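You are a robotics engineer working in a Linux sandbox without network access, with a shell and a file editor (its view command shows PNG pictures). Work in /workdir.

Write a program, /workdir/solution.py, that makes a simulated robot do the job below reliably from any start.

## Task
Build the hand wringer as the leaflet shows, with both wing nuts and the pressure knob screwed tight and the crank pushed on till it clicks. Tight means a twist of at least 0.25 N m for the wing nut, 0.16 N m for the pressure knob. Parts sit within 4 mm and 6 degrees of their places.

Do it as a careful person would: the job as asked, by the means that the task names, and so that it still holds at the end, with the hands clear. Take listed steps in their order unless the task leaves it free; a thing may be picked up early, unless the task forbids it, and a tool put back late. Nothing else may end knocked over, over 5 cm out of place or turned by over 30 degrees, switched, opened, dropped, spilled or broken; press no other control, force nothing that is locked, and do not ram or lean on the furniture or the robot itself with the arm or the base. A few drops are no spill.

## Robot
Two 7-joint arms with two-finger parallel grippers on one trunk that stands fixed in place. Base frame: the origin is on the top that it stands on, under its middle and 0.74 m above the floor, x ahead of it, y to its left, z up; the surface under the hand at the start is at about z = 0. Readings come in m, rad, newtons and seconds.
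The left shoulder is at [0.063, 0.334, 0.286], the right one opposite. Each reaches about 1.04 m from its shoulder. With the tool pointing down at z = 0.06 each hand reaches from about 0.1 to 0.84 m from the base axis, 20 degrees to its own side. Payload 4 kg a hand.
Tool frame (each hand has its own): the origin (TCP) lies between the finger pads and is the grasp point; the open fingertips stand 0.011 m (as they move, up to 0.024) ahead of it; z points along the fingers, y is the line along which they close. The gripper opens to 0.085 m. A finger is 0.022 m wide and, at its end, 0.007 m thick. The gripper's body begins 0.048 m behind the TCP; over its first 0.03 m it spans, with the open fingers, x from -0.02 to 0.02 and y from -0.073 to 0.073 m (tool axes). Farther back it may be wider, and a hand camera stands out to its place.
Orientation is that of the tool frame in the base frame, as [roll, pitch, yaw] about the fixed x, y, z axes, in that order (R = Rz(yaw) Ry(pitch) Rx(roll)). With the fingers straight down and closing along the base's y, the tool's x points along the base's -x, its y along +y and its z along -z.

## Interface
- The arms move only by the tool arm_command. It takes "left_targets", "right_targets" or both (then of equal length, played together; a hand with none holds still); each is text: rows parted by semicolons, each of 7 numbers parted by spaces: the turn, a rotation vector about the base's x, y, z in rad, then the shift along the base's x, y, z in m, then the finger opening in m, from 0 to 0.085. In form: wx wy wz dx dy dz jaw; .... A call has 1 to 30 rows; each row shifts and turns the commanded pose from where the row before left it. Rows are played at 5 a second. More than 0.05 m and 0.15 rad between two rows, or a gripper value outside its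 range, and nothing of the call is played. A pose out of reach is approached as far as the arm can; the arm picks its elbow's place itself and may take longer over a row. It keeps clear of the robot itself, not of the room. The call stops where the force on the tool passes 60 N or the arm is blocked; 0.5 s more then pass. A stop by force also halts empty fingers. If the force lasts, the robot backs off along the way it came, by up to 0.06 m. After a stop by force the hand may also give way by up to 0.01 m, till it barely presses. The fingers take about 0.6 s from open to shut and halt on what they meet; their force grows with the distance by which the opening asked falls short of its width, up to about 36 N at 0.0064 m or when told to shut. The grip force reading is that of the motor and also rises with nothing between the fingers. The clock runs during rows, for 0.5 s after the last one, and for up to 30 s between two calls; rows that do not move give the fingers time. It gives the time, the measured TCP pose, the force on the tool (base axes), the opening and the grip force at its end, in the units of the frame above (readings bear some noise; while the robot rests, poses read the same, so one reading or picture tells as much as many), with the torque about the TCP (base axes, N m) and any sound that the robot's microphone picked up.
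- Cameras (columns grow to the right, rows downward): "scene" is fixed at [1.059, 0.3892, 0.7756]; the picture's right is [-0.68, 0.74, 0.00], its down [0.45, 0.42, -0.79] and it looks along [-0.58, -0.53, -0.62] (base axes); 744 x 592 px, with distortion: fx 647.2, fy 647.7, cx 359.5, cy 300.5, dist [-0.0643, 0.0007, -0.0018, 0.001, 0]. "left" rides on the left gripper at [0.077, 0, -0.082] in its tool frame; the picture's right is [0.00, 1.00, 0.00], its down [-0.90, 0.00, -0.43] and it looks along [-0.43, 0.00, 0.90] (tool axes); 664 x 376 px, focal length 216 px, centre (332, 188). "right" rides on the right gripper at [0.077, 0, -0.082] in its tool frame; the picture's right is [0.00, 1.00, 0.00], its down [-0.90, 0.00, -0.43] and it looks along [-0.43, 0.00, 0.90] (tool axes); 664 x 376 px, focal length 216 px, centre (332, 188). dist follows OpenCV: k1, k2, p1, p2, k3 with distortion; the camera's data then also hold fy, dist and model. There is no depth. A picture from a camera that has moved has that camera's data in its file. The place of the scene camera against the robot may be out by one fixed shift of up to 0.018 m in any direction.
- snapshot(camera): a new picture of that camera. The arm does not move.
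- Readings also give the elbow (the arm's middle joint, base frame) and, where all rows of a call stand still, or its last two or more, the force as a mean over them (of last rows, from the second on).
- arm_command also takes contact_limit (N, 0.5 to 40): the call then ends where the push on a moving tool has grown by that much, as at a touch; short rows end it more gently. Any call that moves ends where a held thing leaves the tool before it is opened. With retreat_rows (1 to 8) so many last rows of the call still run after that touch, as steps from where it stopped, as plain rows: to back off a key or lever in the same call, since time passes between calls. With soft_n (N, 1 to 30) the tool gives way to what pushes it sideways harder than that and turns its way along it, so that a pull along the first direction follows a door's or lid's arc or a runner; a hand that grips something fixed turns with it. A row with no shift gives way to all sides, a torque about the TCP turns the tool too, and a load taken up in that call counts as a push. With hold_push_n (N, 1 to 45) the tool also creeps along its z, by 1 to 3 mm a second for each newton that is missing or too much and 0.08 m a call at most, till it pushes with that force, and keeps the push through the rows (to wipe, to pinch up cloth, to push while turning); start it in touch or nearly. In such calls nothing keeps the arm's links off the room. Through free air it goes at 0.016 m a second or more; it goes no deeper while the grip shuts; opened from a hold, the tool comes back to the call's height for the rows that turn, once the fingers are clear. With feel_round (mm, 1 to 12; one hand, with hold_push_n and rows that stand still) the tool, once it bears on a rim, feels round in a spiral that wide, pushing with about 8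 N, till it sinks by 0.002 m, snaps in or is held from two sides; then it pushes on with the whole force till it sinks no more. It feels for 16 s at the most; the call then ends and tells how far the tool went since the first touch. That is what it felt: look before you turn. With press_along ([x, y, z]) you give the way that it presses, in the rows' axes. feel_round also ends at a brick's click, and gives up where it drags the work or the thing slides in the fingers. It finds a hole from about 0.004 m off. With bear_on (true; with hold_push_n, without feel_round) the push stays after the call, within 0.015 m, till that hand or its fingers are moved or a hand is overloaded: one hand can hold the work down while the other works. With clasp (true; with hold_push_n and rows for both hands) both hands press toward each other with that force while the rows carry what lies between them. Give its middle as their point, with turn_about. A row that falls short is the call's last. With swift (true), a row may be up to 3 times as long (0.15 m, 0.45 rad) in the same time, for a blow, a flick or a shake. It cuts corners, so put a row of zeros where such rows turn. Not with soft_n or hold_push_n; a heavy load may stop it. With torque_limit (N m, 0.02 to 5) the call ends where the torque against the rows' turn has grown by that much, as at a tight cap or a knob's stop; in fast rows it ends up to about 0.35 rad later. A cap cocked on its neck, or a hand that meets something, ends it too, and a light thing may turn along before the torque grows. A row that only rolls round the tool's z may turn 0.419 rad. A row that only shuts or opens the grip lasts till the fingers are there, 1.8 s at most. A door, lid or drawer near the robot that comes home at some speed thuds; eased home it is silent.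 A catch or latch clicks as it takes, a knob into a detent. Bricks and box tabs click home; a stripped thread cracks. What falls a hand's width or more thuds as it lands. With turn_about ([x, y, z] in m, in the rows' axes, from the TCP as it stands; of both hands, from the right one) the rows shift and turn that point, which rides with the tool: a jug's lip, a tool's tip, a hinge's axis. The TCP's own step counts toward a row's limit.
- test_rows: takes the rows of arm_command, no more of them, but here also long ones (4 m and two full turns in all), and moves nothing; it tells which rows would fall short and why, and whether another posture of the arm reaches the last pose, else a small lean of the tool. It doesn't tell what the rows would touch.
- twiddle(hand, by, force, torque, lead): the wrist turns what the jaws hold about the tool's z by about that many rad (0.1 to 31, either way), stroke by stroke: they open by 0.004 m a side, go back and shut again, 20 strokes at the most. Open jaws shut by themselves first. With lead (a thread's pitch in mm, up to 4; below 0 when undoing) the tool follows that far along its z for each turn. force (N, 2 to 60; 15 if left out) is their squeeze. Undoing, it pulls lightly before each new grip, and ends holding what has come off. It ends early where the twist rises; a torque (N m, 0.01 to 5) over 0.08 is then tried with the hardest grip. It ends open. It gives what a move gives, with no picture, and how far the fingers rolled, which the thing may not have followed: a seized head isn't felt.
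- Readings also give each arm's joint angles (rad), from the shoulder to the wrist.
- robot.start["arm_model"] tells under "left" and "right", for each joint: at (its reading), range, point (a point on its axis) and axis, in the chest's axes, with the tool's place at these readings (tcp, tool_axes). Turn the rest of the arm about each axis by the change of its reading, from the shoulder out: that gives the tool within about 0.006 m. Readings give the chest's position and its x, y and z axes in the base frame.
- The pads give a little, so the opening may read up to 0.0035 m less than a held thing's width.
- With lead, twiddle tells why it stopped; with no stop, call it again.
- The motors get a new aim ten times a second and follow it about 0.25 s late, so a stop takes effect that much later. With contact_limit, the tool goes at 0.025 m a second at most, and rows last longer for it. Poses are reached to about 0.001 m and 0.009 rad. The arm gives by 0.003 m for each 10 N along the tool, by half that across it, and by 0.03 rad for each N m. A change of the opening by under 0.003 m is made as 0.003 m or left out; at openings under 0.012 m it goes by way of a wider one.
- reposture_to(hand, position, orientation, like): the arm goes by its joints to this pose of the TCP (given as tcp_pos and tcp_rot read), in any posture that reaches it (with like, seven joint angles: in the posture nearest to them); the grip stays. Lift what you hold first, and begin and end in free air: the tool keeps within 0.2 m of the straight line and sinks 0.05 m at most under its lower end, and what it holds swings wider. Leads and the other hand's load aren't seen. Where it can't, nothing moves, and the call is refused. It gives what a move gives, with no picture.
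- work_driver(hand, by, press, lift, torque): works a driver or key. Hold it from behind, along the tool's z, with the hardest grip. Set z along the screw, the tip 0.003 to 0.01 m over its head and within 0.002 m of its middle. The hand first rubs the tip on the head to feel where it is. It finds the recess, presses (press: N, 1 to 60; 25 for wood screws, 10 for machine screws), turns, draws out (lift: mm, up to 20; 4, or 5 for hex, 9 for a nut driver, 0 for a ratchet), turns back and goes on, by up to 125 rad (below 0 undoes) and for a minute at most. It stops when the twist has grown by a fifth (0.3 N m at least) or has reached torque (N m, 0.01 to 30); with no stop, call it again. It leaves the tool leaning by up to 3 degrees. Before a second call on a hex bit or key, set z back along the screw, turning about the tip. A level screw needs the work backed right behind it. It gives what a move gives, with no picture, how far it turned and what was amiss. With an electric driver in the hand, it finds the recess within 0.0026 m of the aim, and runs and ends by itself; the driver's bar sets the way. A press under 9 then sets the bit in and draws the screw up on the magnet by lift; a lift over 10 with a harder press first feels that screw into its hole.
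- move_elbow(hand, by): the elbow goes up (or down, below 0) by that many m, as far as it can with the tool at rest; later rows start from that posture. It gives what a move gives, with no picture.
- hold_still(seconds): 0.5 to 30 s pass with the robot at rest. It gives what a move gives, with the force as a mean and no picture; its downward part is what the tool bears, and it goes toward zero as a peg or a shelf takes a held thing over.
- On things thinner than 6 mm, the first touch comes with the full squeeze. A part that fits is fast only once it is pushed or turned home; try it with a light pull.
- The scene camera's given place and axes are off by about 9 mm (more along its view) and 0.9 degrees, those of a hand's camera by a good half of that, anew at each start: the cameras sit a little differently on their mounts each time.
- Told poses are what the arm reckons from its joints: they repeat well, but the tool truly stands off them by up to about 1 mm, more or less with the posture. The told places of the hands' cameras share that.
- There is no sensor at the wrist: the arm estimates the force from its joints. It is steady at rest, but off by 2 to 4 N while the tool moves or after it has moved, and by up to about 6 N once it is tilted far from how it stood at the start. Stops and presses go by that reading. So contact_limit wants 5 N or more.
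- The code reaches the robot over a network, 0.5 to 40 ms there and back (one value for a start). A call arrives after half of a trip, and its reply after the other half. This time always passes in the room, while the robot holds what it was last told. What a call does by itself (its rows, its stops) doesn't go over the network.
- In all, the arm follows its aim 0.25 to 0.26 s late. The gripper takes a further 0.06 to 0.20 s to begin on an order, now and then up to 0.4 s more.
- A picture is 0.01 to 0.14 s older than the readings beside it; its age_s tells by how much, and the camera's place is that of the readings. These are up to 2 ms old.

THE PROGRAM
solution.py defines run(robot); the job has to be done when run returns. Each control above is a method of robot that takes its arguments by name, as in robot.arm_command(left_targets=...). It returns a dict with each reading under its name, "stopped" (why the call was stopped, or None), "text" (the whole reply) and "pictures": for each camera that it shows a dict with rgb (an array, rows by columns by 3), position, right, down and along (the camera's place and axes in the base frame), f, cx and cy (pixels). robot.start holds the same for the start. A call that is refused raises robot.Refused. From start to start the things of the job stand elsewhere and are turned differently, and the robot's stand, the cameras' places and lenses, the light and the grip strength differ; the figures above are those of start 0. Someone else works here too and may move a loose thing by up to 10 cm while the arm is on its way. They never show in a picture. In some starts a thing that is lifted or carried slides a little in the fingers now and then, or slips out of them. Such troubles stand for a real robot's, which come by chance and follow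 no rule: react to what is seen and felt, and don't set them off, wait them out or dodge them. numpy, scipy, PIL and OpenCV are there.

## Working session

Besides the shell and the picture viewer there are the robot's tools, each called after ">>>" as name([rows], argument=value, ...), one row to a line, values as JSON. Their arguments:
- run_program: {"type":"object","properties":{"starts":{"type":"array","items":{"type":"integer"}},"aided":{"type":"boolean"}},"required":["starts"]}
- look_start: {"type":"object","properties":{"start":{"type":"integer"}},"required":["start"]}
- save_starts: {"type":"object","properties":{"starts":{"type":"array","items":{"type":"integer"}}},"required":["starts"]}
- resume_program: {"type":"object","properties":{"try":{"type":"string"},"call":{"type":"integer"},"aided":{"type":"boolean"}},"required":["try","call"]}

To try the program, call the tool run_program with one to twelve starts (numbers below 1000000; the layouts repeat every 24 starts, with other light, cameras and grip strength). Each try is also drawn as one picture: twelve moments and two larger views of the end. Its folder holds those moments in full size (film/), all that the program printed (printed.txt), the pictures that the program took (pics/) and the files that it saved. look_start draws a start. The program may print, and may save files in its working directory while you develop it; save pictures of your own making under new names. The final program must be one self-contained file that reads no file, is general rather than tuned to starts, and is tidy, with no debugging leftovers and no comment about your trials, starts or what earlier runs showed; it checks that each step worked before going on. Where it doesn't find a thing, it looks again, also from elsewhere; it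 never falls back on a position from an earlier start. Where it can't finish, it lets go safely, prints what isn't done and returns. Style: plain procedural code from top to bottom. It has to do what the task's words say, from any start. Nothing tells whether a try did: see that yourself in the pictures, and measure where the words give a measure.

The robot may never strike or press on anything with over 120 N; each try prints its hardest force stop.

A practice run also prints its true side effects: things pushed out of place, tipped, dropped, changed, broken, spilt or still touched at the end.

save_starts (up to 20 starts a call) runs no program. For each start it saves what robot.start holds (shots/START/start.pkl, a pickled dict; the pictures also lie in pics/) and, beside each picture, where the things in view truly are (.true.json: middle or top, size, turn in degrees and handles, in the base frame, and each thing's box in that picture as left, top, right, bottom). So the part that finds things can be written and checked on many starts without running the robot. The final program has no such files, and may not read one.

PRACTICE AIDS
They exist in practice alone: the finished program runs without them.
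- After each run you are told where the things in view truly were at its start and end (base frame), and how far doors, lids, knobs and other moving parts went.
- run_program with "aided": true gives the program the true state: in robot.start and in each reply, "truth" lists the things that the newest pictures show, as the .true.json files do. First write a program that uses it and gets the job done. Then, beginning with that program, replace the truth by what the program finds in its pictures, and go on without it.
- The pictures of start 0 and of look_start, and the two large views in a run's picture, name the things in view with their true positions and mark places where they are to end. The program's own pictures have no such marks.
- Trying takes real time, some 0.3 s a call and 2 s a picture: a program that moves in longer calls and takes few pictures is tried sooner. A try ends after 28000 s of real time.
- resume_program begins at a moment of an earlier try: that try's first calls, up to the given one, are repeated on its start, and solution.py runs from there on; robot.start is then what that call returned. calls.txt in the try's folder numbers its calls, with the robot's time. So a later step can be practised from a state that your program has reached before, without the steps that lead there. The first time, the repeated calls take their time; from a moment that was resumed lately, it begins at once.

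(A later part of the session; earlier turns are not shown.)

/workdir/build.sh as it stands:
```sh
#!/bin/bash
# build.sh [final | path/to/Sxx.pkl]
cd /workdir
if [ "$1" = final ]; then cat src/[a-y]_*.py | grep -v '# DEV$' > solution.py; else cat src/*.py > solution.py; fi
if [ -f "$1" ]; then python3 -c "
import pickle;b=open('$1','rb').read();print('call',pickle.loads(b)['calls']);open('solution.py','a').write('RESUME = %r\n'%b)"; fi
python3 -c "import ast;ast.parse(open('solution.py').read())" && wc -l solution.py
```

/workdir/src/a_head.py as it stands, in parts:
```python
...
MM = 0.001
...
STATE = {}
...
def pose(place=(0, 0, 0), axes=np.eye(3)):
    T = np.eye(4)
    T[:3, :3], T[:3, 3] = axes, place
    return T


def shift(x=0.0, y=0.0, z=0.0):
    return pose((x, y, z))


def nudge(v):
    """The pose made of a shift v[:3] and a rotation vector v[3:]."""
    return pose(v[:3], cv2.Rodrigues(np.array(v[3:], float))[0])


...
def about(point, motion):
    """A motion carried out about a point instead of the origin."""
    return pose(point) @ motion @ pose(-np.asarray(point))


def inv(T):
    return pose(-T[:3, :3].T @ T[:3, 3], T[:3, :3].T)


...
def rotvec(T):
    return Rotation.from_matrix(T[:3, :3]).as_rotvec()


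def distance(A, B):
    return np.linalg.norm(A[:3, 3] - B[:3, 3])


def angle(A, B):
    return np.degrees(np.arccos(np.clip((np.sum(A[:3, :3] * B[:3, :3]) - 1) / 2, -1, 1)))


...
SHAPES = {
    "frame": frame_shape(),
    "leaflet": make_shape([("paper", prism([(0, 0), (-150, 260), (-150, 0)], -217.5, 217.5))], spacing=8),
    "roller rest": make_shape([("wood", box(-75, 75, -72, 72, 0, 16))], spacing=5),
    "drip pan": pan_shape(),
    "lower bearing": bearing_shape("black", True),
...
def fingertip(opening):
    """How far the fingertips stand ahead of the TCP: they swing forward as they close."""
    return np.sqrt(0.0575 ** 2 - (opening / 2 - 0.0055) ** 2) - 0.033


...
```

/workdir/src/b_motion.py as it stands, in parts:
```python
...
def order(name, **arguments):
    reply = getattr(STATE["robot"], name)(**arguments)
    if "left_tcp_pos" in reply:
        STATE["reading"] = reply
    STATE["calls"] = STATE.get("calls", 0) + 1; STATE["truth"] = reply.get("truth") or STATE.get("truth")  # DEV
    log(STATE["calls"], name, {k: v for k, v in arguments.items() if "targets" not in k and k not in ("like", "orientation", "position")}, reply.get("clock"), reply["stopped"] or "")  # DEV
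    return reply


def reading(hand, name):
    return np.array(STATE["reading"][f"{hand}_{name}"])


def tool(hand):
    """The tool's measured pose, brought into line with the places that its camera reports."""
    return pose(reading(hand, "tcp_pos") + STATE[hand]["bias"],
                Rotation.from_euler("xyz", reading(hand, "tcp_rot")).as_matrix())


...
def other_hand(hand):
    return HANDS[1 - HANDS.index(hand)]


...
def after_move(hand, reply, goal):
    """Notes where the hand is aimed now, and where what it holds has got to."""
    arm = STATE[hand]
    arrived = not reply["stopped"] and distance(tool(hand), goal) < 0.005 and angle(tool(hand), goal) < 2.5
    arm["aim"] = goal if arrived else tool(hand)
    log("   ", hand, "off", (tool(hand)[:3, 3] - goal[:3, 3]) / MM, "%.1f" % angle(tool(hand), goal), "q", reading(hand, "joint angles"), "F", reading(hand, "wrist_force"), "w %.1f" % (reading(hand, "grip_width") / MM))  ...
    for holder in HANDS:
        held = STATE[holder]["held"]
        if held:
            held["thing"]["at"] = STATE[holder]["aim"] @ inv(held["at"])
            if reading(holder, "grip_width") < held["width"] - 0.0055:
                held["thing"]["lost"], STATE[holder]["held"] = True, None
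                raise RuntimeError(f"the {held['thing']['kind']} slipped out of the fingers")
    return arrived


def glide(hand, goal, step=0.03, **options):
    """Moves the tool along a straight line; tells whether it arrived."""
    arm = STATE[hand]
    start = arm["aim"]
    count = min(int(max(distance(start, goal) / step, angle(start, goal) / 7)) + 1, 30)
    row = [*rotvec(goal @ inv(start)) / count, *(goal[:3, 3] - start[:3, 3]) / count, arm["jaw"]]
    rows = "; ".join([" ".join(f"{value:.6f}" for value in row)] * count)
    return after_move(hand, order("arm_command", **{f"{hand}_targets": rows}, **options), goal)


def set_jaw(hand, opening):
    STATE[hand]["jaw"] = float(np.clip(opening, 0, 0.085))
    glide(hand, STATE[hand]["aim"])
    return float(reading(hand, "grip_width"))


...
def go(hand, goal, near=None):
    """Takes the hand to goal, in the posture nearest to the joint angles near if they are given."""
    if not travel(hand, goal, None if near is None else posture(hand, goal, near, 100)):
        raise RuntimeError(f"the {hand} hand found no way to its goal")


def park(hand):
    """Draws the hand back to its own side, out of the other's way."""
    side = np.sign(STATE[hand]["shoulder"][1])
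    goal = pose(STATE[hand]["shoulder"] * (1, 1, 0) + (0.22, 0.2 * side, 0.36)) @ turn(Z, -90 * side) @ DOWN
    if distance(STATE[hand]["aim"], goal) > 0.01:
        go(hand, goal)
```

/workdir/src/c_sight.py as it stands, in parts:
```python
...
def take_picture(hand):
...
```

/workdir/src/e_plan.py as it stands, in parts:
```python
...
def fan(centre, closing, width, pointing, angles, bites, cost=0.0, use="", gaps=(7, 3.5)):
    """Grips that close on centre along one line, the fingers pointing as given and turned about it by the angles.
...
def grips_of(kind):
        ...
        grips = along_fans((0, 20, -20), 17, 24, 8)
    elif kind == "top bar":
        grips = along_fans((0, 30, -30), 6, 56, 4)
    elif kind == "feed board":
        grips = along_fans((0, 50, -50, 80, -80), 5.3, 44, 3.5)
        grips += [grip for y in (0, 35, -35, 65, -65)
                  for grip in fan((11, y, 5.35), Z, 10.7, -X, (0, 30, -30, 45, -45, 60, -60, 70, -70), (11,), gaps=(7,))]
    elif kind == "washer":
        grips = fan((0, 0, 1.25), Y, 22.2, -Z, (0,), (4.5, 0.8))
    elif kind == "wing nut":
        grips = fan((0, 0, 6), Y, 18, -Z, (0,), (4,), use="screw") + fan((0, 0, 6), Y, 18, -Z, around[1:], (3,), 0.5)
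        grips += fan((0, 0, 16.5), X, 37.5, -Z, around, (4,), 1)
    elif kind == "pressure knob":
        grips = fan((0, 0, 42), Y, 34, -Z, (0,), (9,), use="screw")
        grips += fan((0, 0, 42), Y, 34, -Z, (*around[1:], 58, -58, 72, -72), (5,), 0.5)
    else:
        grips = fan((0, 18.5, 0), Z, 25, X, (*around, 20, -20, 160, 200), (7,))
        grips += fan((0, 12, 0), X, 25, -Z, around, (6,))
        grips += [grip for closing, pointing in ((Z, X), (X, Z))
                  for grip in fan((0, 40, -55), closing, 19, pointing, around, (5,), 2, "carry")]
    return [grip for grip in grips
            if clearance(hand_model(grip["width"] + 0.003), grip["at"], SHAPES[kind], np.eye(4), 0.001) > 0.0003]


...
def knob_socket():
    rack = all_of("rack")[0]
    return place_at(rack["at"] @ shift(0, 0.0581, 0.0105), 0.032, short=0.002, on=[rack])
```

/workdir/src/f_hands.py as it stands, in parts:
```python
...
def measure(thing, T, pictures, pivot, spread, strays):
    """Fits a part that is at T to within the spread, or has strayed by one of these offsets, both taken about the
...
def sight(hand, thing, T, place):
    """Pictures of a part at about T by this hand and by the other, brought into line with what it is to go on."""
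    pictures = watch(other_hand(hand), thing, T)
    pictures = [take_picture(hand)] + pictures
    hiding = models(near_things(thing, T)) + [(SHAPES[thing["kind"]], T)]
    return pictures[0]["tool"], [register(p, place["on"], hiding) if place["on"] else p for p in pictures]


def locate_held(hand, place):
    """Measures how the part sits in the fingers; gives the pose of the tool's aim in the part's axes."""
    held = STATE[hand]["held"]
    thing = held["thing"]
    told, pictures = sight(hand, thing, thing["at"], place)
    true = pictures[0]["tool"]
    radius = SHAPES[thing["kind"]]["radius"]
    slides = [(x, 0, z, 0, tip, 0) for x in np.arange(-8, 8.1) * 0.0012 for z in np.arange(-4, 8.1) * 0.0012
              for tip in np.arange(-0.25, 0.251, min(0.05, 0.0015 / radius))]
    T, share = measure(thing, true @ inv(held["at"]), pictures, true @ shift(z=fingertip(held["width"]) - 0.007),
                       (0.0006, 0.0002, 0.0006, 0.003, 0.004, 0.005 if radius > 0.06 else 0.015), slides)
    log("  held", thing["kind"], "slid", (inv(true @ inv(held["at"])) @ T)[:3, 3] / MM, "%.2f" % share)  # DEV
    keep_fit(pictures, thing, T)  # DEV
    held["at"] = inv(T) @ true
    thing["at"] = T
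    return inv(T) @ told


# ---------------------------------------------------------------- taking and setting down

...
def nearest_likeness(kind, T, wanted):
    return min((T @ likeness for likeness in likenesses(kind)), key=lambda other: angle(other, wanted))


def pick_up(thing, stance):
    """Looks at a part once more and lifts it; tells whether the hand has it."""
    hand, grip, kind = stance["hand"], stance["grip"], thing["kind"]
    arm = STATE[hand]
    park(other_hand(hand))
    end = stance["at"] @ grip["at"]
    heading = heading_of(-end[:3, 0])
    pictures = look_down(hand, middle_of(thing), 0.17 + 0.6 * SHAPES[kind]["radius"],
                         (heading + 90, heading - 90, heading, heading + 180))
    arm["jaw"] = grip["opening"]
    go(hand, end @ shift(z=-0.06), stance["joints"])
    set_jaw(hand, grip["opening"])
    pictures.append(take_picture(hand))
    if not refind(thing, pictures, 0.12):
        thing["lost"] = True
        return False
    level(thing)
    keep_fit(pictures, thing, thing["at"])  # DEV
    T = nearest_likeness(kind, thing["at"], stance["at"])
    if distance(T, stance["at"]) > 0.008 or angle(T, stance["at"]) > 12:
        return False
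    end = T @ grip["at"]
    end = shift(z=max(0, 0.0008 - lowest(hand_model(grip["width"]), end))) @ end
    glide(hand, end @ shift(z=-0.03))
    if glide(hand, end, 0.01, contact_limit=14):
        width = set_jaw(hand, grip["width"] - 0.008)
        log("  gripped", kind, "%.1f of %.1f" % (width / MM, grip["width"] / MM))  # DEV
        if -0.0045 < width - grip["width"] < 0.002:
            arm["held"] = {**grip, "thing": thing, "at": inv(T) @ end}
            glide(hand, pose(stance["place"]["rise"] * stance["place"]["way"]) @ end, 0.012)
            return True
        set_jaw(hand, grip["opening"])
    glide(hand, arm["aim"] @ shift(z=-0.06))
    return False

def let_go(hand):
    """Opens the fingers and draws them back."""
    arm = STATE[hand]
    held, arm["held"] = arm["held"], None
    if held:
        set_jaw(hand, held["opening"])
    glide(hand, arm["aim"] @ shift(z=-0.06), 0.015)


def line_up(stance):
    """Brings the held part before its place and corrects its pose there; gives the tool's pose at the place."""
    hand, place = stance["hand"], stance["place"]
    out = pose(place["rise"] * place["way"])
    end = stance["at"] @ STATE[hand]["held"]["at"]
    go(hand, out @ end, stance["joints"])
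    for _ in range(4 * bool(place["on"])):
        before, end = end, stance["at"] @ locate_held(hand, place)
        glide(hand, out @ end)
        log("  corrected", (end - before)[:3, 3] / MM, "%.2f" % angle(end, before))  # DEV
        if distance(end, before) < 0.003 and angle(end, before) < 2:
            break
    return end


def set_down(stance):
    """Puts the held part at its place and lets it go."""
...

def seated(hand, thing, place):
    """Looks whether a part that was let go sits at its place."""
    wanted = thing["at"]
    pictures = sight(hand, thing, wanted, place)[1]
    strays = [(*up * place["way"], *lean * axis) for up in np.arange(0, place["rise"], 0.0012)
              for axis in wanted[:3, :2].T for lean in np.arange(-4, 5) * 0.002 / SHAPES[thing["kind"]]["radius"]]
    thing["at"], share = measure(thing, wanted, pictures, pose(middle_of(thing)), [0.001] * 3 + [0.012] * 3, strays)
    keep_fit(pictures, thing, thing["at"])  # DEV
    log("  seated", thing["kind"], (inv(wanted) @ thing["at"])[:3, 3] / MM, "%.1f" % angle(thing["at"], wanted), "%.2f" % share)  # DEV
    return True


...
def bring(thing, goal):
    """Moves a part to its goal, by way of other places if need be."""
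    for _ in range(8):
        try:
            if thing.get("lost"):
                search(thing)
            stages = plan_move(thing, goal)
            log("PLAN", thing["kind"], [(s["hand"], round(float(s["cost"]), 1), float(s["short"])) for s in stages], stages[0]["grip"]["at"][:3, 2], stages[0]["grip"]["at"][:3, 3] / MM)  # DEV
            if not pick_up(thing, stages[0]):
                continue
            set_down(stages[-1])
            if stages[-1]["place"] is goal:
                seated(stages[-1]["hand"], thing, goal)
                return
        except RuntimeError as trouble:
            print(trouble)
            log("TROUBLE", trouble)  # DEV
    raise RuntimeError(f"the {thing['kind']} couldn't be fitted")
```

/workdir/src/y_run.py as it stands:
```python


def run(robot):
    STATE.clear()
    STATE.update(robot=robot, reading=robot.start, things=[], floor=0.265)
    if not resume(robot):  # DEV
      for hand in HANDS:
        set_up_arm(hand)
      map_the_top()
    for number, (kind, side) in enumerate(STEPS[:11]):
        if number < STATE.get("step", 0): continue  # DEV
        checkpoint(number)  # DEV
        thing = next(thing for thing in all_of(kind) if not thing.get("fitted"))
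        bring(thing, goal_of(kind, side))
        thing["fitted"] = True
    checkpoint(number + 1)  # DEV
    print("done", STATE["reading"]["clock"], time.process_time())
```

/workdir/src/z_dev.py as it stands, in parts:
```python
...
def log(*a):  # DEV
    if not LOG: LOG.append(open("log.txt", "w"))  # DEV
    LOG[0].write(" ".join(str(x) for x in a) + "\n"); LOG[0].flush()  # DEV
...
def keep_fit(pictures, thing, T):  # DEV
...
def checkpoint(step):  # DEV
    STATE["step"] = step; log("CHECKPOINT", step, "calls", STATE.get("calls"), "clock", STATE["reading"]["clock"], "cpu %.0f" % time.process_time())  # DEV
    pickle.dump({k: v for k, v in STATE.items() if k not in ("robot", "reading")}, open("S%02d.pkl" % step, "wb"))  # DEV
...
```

```bash
cd /workdir; cat > show.sh <<'EOF'
#!/bin/bash
grep -E "${2:-CHECK|PLAN|TRUTH|gripped|held|corrected|  left |seated|refound|stopped|TROUBLE|refused|NOTE}" runs/$1*/log.txt | grep -v " off " | grep -v "^route\|^picture" | sed 's/; the commanded pose.*//; s/the force on the tool changed by as much as was asked/FORCE/' | cut -c1-170
EOF
chmod +x show.sh; ./show.sh 010; ls runs/010_start0/F*
```

```text
CHECKPOINT 7 calls 267 clock 571.3 cpu 1
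PLAN leaf spring [('right', 0.0, 0.0), ('right', 0.1, 0.0)] [ 0.  0. -1.] [ 0.     0.    33.131]
refound leaf spring 2.12 moved [ 0.415  0.762 -1.191] 179.9 low -0.9
  TRUTH 71 est-true [ 0.052  0.39  -1.194] yaw 87.6 178.0 tilt 0 true in frame [ 47.12  353.547  10.146]
  gripped leaf spring 23.9 of 24.0
280 arm_command {} 600.4 stopped in row 3 (right hand): the held thing left the tool
TROUBLE the leaf spring slipped out of the fingers
refound leaf spring 1.90 moved [   1.857   29.361 -112.589] 0.9 low -0.2
PLAN leaf spring [('right', 0.0, 0.0), ('right', 0.1, 0.0)] [ 0.  0. -1.] [ 0.     0.    33.131]
refound leaf spring 2.11 moved [ 0.111 -0.08  -0.71 ] 179.9 low -0.9
  TRUTH 75 est-true [-0.254  0.334 -1.287] yaw 88.8 179.0 tilt 0 true in frame [ 49.156 382.545  10.099]
  gripped leaf spring 23.9 of 24.0
  held leaf spring slid [ 0.056 -0.596  0.351] 0.86
  TRUTH 77 est-true [-0.09  -0.284 -0.817] yaw -0.1 -90.0 tilt 0 true in frame [  0.832  -0.121 183.747]
  corrected [-0.308  0.324 -0.25 ] 0.12
  left 1.7 short 0.0
refused it found no way there; nothing moved
  TRUTH 79 est-true [ 0.139  0.064 -0.712] yaw -0.1 -90.0 tilt 2 true in frame [  0.8    -0.175 149.747]
  seated leaf spring [ 0.799 -0.199  1.632] 1.0 0.86
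CHECKPOINT 8 calls 317 clock 687.8 cpu 15
PLAN top bar [('right', 0.0, 0.0), ('right', 0.1, 0.0)] [ 0.  0. -1.] [ 0.     0.    21.915]
refound top bar 2.37 moved [-0.093 -0.589 -0.284] 0.0 low -0.9
  TRUTH 81 est-true [ 0.331 -0.869 -0.837] yaw 104.7 15.0 tilt 0 true in frame [  30.064 -480.431   11.477]
  gripped top bar 55.9 of 56.0
  held top bar slid [ 0.005  0.665 -0.06 ] 0.91
  TRUTH 83 est-true [ 0.255 -0.544 -0.669] yaw -0.2 -90.0 tilt 0 true in frame [ -0.141   0.924 211.746]
  corrected [-0.41  -0.083  0.014] 0.14
  left -0.0 short 0.0
  TRUTH 85 est-true [-0.11   0.343 -0.28 ] yaw -0.0 -90.0 tilt 0 true in frame [ -0.176  -0.132 175.748]
  seated top bar [-0.31   0.249  0.768] 0.3 0.85
CHECKPOINT 9 calls 344 clock 741.8 cpu 21
PLAN washer [('right', 0.0, 0.0), ('right', 0.6, 0.002)] [ 0.  0. -1.] [ 0.     0.    24.677]
refound washer 2.02 moved [-0.059 -0.084 -0.849] 0.4 low 14.9
  TRUTH 87 est-true [ 0.269  0.444 -0.739] yaw -0.3 89.0 tilt 0 true in frame [234.763  66.321  17.426]
  gripped washer 14.0 of 22.2
PLAN washer [('right', 0.0, 0.0), ('right', 0.6, 0.002)] [ 0.  0. -1.] [ 0.     0.    24.677]
refound washer 2.00 moved [ 0.386  2.69  -0.195] 2.3 low 14.8
  TRUTH 89 est-true [-0.345  0.134 -0.934] yaw 2.0 92.0 tilt 0 true in frame [235.767  69.319  17.42 ]
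  gripped washer 14.0 of 22.2
PLAN washer [('right', 0.0, 0.0), ('right', 0.6, 0.002)] [ 0.  0. -1.] [ 0.     0.    24.677]
refound washer 2.00 moved [ 0.487 -3.962  0.217] 2.4 low 15.0
  TRUTH 91 est-true [ 0.142  0.172 -0.717] yaw -0.4 88.0 tilt 0 true in frame [235.762  65.319  17.426]
  gripped washer 14.0 of 22.2
PLAN washer [('right', 0.0, 0.0), ('right', 0.6, 0.002)] [ 0.  0. -1.] [ 0.     0.    24.677]
refound washer 2.00 moved [ 0.211 -0.371  0.019] 0.7 low 15.0
  TRUTH 93 est-true [ 0.353 -0.199 -0.699] yaw 0.2 88.0 tilt 0 true in frame [235.762  65.319  17.426]
  gripped washer 14.0 of 22.2
PLAN washer [('right', 0.0, 0.0), ('right', 0.6, 0.002)] [ 0.  0. -1.] [ 0.     0.    24.677]
refound washer 1.99 moved [0.402 0.449 0.506] 1.5 low 15.4
  TRUTH 95 est-true [-0.246  0.25  -0.193] yaw -1.2 88.0 tilt 0 true in frame [236.762  65.318  17.425]
  gripped washer 14.0 of 22.2
PLAN washer [('right', 0.0, 0.0), ('right', 0.6, 0.002)] [ 0.  0. -1.] [ 0.     0.    24.677]
refound washer 1.97 moved [-0.286  0.148 -0.188] 0.9 low 15.3
  TRUTH 97 est-true [-0.532  0.398 -0.381] yaw -0.4 88.0 tilt 0 true in frame [236.762  65.318  17.425]
  gripped washer 14.0 of 22.2
PLAN washer [('right', 0.0, 0.0), ('right', 0.6, 0.002)] [ 0.  0. -1.] [ 0.     0.    24.677]
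refound washer 2.03 moved [-0.012  1.641 -0.596] 0.5 low 14.7
  TRUTH 99 est-true [-0.544  0.039 -0.977] yaw -0.1 87.0 tilt 0 true in frame [236.764  67.318  17.422]
  gripped washer 22.1 of 22.2
416 reposture_to {'hand': 'right'} 886.9 stopped (right hand): the held thing left the tool
TROUBLE the washer slipped out of the fingers
refound washer 1.90 moved [ -1.091  11.506 -70.615] 167.8 low 6.4
PLAN washer [('right', 1.0, 0.0), ('right', 0.6, 0.002)] [ 0.  0. -1.] [ 0.     0.    24.677]
refound washer 1.38 moved [-0.202 -1.404  8.168] 1.3 low 14.5
  TRUTH 103 est-true [-0.263 -0.482  1.826] yaw 1.2 -129.0 tilt 30 true in frame [226.749  57.326  14.447]
runs/010_start0/F071.png
runs/010_start0/F075.png
runs/010_start0/F077.png
runs/010_start0/F079.png
runs/010_start0/F081.png
runs/010_start0/F083.png
runs/010_start0/F085.png
runs/010_start0/F087.png
runs/010_start0/F089.png
runs/010_start0/F091.png
runs/010_start0/F093.png
runs/010_start0/F095.png
runs/010_start0/F097.png
runs/010_start0/F099.png
runs/010_start0/F103.png
```

View /workdir/runs/010_start0/film.png

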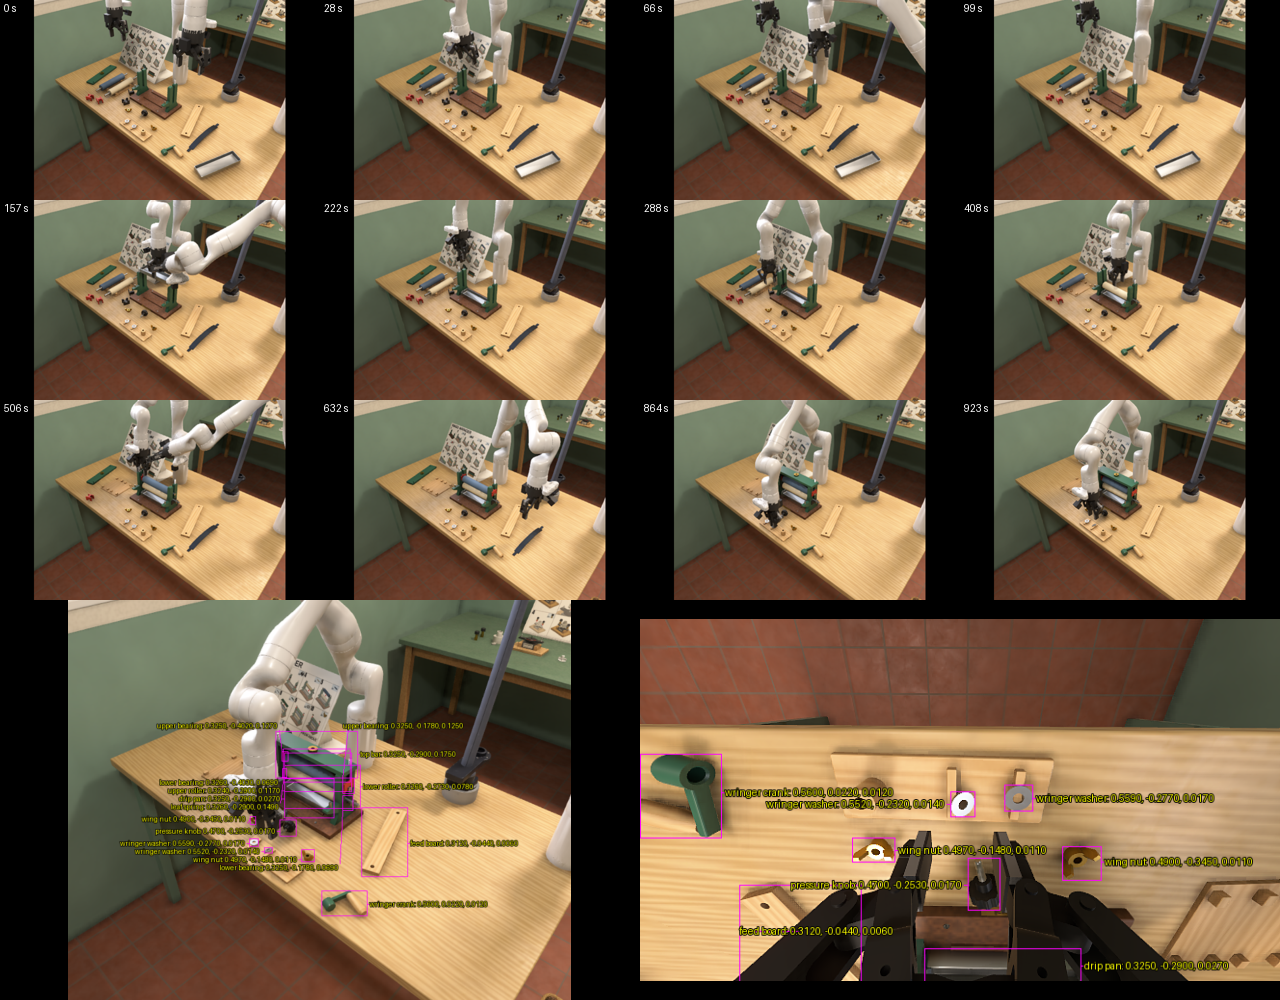

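```bash
cd /workdir && sed -n '/CHECKPOINT 5/,/CHECKPOINT 6/p' runs/009_start0/log.txt | grep -E "^[0-9]+ |^route" | cut -c1-140; grep -B3 -A3 refused runs/010_start0/log.txt | cut -c1-200
```

```text
route left [array([ 0.392, -0.174,  0.223]), array([0.283, 0.534, 0.36 ])] [0.283 0.534 0.36 ]
213 reposture_to {'hand': 'left'} 468.1 
214 reposture_to {'hand': 'left'} 470.4 
route right [array([ 0.325, -0.29 ,  0.189]), array([ 0.516, -0.521,  0.113])] [ 0.516 -0.521  0.113]
215 reposture_to {'hand': 'right'} 474.9 
216 snapshot {'camera': 'right'} None 
route right [array([ 0.516, -0.521,  0.112]), array([ 0.548, -0.53 ,  0.096])] [ 0.548 -0.53   0.096]
217 reposture_to {'hand': 'right'} 480.2 
218 arm_command {} 481.3 
219 snapshot {'camera': 'right'} None 
220 arm_command {} 483.7 
221 arm_command {'contact_limit': 14} 485.4 
222 arm_command {} 486.8 
223 arm_command {} 488.1 
route right [array([ 0.548, -0.53 ,  0.175]), array([ 0.325, -0.402,  0.258])] [ 0.325 -0.402  0.208]
224 arm_command {} 489.5 
225 reposture_to {'hand': 'right'} 495.2 
226 arm_command {} 496.1 
route left [array([0.283, 0.534, 0.36 ]), array([ 0.325, -0.298,  0.282])] [ 0.325 -0.298  0.282]
227 reposture_to {'hand': 'left'} 499.1 
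228 reposture_to {'hand': 'left'} 502.0 
229 snapshot {'camera': 'left'} None 
230 snapshot {'camera': 'right'} None 
231 arm_command {} 502.9 
232 arm_command {'contact_limit': 14} 505.3 
233 arm_command {} 506.2 
234 arm_command {} 507.5 
route left [array([ 0.325, -0.298,  0.332]), array([ 0.273, -0.312,  0.22 ])] [ 0.273 -0.312  0.22 ]
235 arm_command {} 508.7 
236 reposture_to {'hand': 'left'} 510.8 
237 reposture_to {'hand': 'left'} 513.2 
238 snapshot {'camera': 'left'} None 
239 snapshot {'camera': 'right'} None 
route left [array([ 0.222, -0.111,  0.366]), array([ 0.391, -0.176,  0.484])] [ 0.391 -0.176  0.254]
310 arm_command {} 675.0 
    left off [-0.586 -0.125 -0.54 ] 0.3 q [ 0.613 -0.131 -0.702  2.224 -1.929 -0.187 -1.426] F [-0.4 -2.2 -2.2] w 85.1
refused it found no way there; nothing moved
route left [array([ 0.222, -0.111,  0.466]), array([ 0.391, -0.176,  0.554])] [ 0.391 -0.176  0.254]
311 arm_command {} 677.0 
    left off [-0.186  0.075  0.16 ] 0.3 q [ 1.18  -0.213 -0.18   1.965 -2.618 -0.492 -0.677] F [-1.8 -1.2 -3.3] w 85.1
```

```bash
cd /workdir && head -3 runs/010_start0/calls.txt; tail -2 runs/010_start0/calls.txt; python3 - <<'EOF'
p='/workdir/src/e_plan.py';s=open(p).read()
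s=s.replace('''fan((0, 0, 1.25), Y, 22.2, -Z, (0,), (4.5, 0.8))''','''fan((0, 0, 1.25), Y, 22.2, -Z, (0,), (4.5,)) + fan((0, 0, 1.25), Y, 22.2, -Z, (0,), (0.8,), 5)''')
s=s.replace('''(0,), (4,), use="screw")''','''(0,), (3,), use="screw")''')
open(p,'w').write(s)

p='/workdir/src/b_motion.py';s=open(p).read()
s=s.replace('''reply.get("clock"), reply["stopped"] or "")  # DEV''','''reply.get("clock"), reply["stopped"] or "", *["NOTE " + l for l in reply["text"].splitlines() if "sound" in l or "heard" in l or name == "twiddle" and "_" not in l])  # DEV''')
s=s.replace('''"w %.1f" % (reading''','''"T", reading(hand, "ft_torque"), "w %.1f" % (reading''')
i=s.index('def glide(');j=s.index('def set_jaw(')
s=s[:i]+'''def play(hand, count, rotation, offset, **options):
    """Turns and shifts the tool in so many equal rows; tells whether it arrived."""
    start = STATE[hand]["aim"]
    row = " ".join(f"{value:.6f}" for value in (*rotation / count, *offset / count, STATE[hand]["jaw"]))
    reply = order("arm_command", **{f"{hand}_targets": "; ".join([row] * count)}, **options)
    return after_move(hand, reply, pose(offset) @ about(start[:3, 3], nudge([0, 0, 0, *rotation])) @ start)


def glide(hand, goal, step=0.04, **options):
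    """Moves the tool along a straight line; tells whether it arrived."""
    start = STATE[hand]["aim"]
    count = min(int(max(distance(start, goal) / step, angle(start, goal) / 7)) + 1, 30)
    return play(hand, count, rotvec(goal @ inv(start)), (goal - start)[:3, 3], **options)


def roll(hand, radians, step=0.4, **options):
    """Turns the tool about the line of its fingers; gives how far it turned."""
    before = reading(hand, "joint angles")[6]
    play(hand, int(abs(radians) / step) + 1, radians * STATE[hand]["aim"][:3, 2], np.zeros(3), **options)
    return (reading(hand, "joint angles")[6] - before) * STATE[hand]["signs"][6]


'''+s[j:]
open(p,'w').write(s)

p='/workdir/src/f_hands.py';s=open(p).read()
i=s.index('def seated(')
s=s[:i]+'''def hand_over(giving, taking):
    """Passes the held part to the other hand."""
    giver, taker, grip = giving["hand"], taking["hand"], taking["grip"]
    thing = STATE[giver]["held"]["thing"]
    go(giver, giving["at"] @ STATE[giver]["held"]["at"], giving["joints"])
    set_jaw(taker, grip["opening"])
    go(taker, taking["at"] @ grip["at"] @ shift(z=-0.075), taking["joints"])
    pictures = [take_picture(giver), take_picture(taker)]
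    fit_held(giver, pictures)
    T = nearest_likeness(thing["kind"], thing["at"], taking["at"])
    end = T @ grip["at"]
    glide(taker, end @ shift(z=-0.05))
    if not (glide(taker, end, 0.01, contact_limit=14) and close_on(taker, thing, T, grip)):
        glide(taker, end @ shift(z=-0.075))
        raise RuntimeError(f"the {thing['kind']} couldn't be handed over")
    let_go(giver)


def screw_in(stance):
    """Sets the held nut or knob on its thread and turns it until it is tight."""
    hand, place = stance["hand"], stance["place"]
    arm = STATE[hand]
    held = arm["held"]
    end = line_up(stance)
    park(other_hand(hand))
    glide(hand, end, 0.004, contact_limit=8)
    log("NOTE touch", (tool(hand) - end)[2, 3] / MM)  # DEV
    for stroke in range(30):
        q7 = reading(hand, "joint angles")[6] * arm["signs"][6]
        turned = roll(hand, min(np.pi, 2.9 - q7), 0.4 if (tool(hand) - end)[2, 3] > 0.003 else 0.15, hold_push_n=6, torque_limit=0.2)
        arm["aim"] = pose(Z * (tool(hand) - arm["aim"])[2, 3]) @ arm["aim"]
        log("NOTE stroke", stroke, "q7 %.2f turned %.2f left %.1f" % (q7, turned, (tool(hand) - end)[2, 3] / MM), reading(hand, "ft_torque"), reading(hand, "wrist_force"), reading(hand, "grip_width"))  # DEV
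        if STATE["reading"]["stopped"]:
            for k in range(6):
                turned = roll(hand, 0.04, 0.02)
                log("NOTE creep %.2f" % turned, reading(hand, "ft_torque"), reading(hand, "grip_width"))  # DEV
                if abs(reading(hand, "ft_torque")[2]) > 0.33:
                    break
            if abs(reading(hand, "ft_torque")[2]) > 0.33:
                break
        arm["held"] = None
        set_jaw(hand, 0.048)
        roll(hand, -np.pi)
        set_jaw(hand, held["width"] - 0.008)
        arm["held"] = held
    let_go(hand)
    held["thing"]["at"] = stance["at"]


def push_on(stance):
    """Pushes the held crank onto its shaft until it clicks."""
    hand, place = stance["hand"], stance["place"]
    end = line_up(stance)
    for limit in (10, 25, 40):
        glide(hand, pose(-0.004 * place["way"]) @ end, 0.004, contact_limit=limit)
        log("NOTE push", limit, (tool(hand) - end)[:3, 3] / MM, reading(hand, "wrist_force"))  # DEV
    STATE[hand]["held"]["thing"]["at"] = stance["at"]
    thing = STATE[hand]["held"]["thing"]
    let_go(hand)
    thing["at"] = stance["at"]


'''+s[i:]
# split the in-hand fit
i=s.index('def locate_held(');j=s.index('# ---------------------------------------------------------------- taking')
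s=s[:i]+'''def fit_held(hand, pictures):
    """Measures how the part sits in the fingers; the first picture is this hand's own."""
    held, true = STATE[hand]["held"], pictures[0]["tool"]
    thing = held["thing"]
    radius = SHAPES[thing["kind"]]["radius"]
    slides = [(x, 0, z, 0, tip, 0) for x in np.arange(-8, 8.1) * 0.0012 for z in np.arange(-4, 8.1) * 0.0012
              for tip in np.arange(-8, 8.1) * min(0.07, 0.002 / radius)]
    T, share = measure(thing, true @ inv(held["at"]), pictures, true @ shift(z=fingertip(held["width"]) - 0.007),
                       (0.0006, 0.0002, 0.0006, 0.003, 0.004, 0.005 if radius > 0.06 else 0.015), slides)
    log("  held", thing["kind"], "slid", (inv(true @ inv(held["at"])) @ T)[:3, 3] / MM, "%.1f" % angle(true @ inv(held["at"]), T), "%.2f" % share)  # DEV
    keep_fit(pictures, thing, T)  # DEV
    held["at"], thing["at"] = inv(T) @ true, T


'''+s[j:]
s=s.replace('''        before, end = end, stance["at"] @ locate_held(hand, place)
''','''        told, pictures = sight(hand, thing, thing["at"], place)
        fit_held(hand, pictures)
        before, end = end, stance["at"] @ inv(thing["at"]) @ told
''')
s=s.replace('''    out = pose(place["rise"] * place["way"])
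    end = stance''','''    thing, out = STATE[hand]["held"]["thing"], pose(place["rise"] * place["way"])
    end = stance''')
i=s.index('    if glide(hand, end, 0.01, contact_limit=14):\n        width');j=s.index('def let_go(')
s=s[:i]+'''    if glide(hand, end, 0.01, contact_limit=14) and close_on(hand, thing, T, grip):
        glide(hand, pose(stance["place"]["rise"] * stance["place"]["way"]) @ end, 0.015)
        return True
    glide(hand, arm["aim"] @ shift(z=-0.06))
    return False


'''+s[j:]
s=s.replace('''def pick_up(''','''def close_on(hand, thing, T, grip):
    """Shuts the fingers on a part at T; tells whether they hold it, and opens them again if they don't."""
    width = set_jaw(hand, grip["width"] - 0.008)
    log("  gripped", thing["kind"], "%.1f of %.1f" % (width / MM, grip["width"] / MM))  # DEV
    if -0.0045 < width - grip["width"] < 0.002:
        STATE[hand]["held"] = {**grip, "thing": thing, "at": inv(T) @ STATE[hand]["aim"]}
    else:
        set_jaw(hand, grip["opening"])
    return bool(STATE[hand]["held"])


def pick_up(''')
s=s.replace('''            set_down(stages[-1])
            if stages[-1]["place"] is goal:
                seated(stages[-1]["hand"], thing, goal)
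                return
''','''            if len(stages) == 4:
                hand_over(*stages[1:3])
            last = stages[-1]
            (set_down if last["place"] is not goal else screw_in if goal["use"] == "screw"
             else push_on if thing["kind"] == "crank" else set_down)(last)
            if last["place"] is goal:
                seated(last["hand"], thing, goal)
                return
''')
s=s.replace('''    set_jaw(hand, grip["opening"])
    pictures.append(take_picture(hand))''','''    pictures.append(take_picture(hand))''')
s=s.replace('''    arm["jaw"] = grip["opening"]
    go(hand, end @ shift(z=-0.06)''','''    go(hand, end @ shift(z=-0.06)''')
s=s.replace('''    glide(hand, end @ shift(z=-0.03))
''','''    arm["jaw"] = grip["opening"]
    glide(hand, end @ shift(z=-0.035), 0.008)
''')
open(p,'w').write(s)
p='/workdir/src/y_run.py';s=open(p).read()
s=s.replace('STEPS[:11]','STEPS')
s=s.replace('''        bring(thing, goal_of''','''        if kind == "pressure knob":
            bring(thing, knob_socket())
            checkpoint(number + 0)  # DEV
        bring(thing, goal_of''')
open(p,'w').write(s)
EOF
grep -n "def pick_up" -A32 src/f_hands.py
```

```text
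1 5.4 s reposture_to
2 10.8 s reposture_to
3 13.3 s reposture_to
427 922.6 s arm_command
428 922.6 s snapshot
117:def pick_up(thing, stance):
118-    """Looks at a part once more and lifts it; tells whether the hand has it."""
119-    hand, grip, kind = stance["hand"], stance["grip"], thing["kind"]
120-    arm = STATE[hand]
121-    park(other_hand(hand))
122-    end = stance["at"] @ grip["at"]
123-    heading = heading_of(-end[:3, 0])
124-    pictures = look_down(hand, middle_of(thing), 0.17 + 0.6 * SHAPES[kind]["radius"],
125-                         (heading + 90, heading - 90, heading, heading + 180))
126-    go(hand, end @ shift(z=-0.06), stance["joints"])
127-    pictures.append(take_picture(hand))
128-    if not refind(thing, pictures, 0.12):
129-        thing["lost"] = True
130-        return False
131-    level(thing)
132-    keep_fit(pictures, thing, thing["at"])  # DEV
133-    T = nearest_likeness(kind, thing["at"], stance["at"])
134-    if distance(T, stance["at"]) > 0.008 or angle(T, stance["at"]) > 12:
135-        return False
136-    end = T @ grip["at"]
137-    end = shift(z=max(0, 0.0008 - lowest(hand_model(grip["width"]), end))) @ end
138-    arm["jaw"] = grip["opening"]
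139-    glide(hand, end @ shift(z=-0.035), 0.008)
140-    if glide(hand, end, 0.01, contact_limit=14) and close_on(hand, thing, T, grip):
141-        glide(hand, pose(stance["place"]["rise"] * stance["place"]["way"]) @ end, 0.015)
142-        return True
143-    glide(hand, arm["aim"] @ shift(z=-0.06))
144-    return False
145-
146-
147-def let_go(hand):
148-    """Opens the fingers and draws them back."""
149-    arm = STATE[hand]
```

```bash
cd /workdir && grep "^416 " runs/010_start0/calls.txt; python3 - <<'EOF'
p='/workdir/src/f_hands.py';s=open(p).read()
s=s.replace('''    go(hand, end @ shift(z=-0.06), stance["joints"])
    pictures.append''','''    set_jaw(hand, grip["opening"])
    go(hand, end @ shift(z=-0.06), stance["joints"])
    pictures.append''')
s=s.replace('''    arm["jaw"] = grip["opening"]
    glide(hand, end @ shift(z=-0.035), 0.008)
''','''    glide(hand, end @ shift(z=-0.035))
''')
open(p,'w').write(s)
EOF
./build.sh runs/009_start0/S07.pkl
```

```text
416 886.9 s reposture_to
call 267
1783 solution.py
```

>>> resume_program(try="009_start0", call=267, aided=true)

```text
start 0: the program crashed; ended at 2103 s after 712 calls; force stops 1, the hardest at 351 N; side effects: none; picture: runs/011_start0/film.png
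truly, at the start (base frame, m): drip pan middle [0.475, 0.198, 0.011], turned 157.0 degrees; lower bearing middle [0.453, -0.41, 0.013], turned 70.0 degrees; upper bearing middle [0.571, -0.595, 0.013], turned 24.0 degrees; lower bearing middle [0.369, -0.457, 0.013], turned -27.0 degrees; upper bearing middle [0.548, -0.53, 0.013], turned 165.0 degrees; lower roller middle [0.364, -0.537, 0.026], turned 93.0 degrees; upper roller middle [0.386, -0.616, 0.026], turned 93.0 degrees; leaf spring middle [0.372, 0.064, 0.01], turned 178.0 degrees; top bar middle [0.356, -0.77, 0.01], turned 15.0 degrees; wringer washer middle [0.559, -0.277, 0.017], turned 89.0 degrees; wringer washer middle [0.56, -0.223, 0.017], turned 89.0 degrees; feed board middle [0.312, -0.044, 0.006], turned -162.0 degrees; wing nut middle [0.497, -0.148, 0.011], turned 93.0 degrees; wing nut middle [0.49, -0.345, 0.011], turned 140.0 degrees; pressure knob middle [0.47, -0.253, 0.017], turned 14.0 degrees; wringer crank middle [0.56, 0.022, 0.012], turned 163.0 degrees
truly, at the end (base frame, m): drip pan middle [0.325, -0.29, 0.027], turned 90.0 degrees; lower bearing middle [0.326, -0.403, 0.069], turned 90.0 degrees; upper bearing middle [0.325, -0.178, 0.125], turned 90.0 degrees; lower bearing middle [0.325, -0.178, 0.069], turned 90.0 degrees; upper bearing middle [0.325, -0.402, 0.127], turned -90.0 degrees; lower roller middle [0.326, -0.273, 0.078], turned 0.0 degrees; upper roller middle [0.324, -0.29, 0.117], turned -180.0 degrees; leaf spring middle [0.326, -0.29, 0.149], turned -90.0 degrees; top bar middle [0.325, -0.289, 0.175], turned -90.0 degrees; wringer washer middle [0.306, -0.178, 0.178], turned -125.0 degrees; wringer washer middle [0.345, -0.402, 0.178], turned -62.0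 degrees; feed board middle [0.312, -0.044, 0.006], turned -162.0 degrees; wing nut middle [0.306, -0.178, 0.191], turned -61.0 degrees; wing nut middle [0.344, -0.402, 0.19], turned 171.0 degrees; pressure knob middle [0.47, -0.253, 0.017], turned 14.0 degrees; wringer crank middle [0.56, 0.022, 0.012], turned 163.0 degrees
the wing nut slipped out of the fingers
the wing nut wasn't found again
the wing nut wasn't found again
the wing nut wasn't found again
the wing nut wasn't found again
the wing nut wasn't found again
the wing nut wasn't found again
Traceback (most recent call last):
  File "solution.py", line 1742, in run
    bring(thing, goal_of(kind, side))
    ~~~~~^^^^^^^^^^^^^^^^^^^^^^^^^^^^
  File "solution.py", line 1725, in bring
    raise RuntimeError(f"the {thing['kind']} couldn't be fitted")
RuntimeError: the wing nut couldn't be fitted
```

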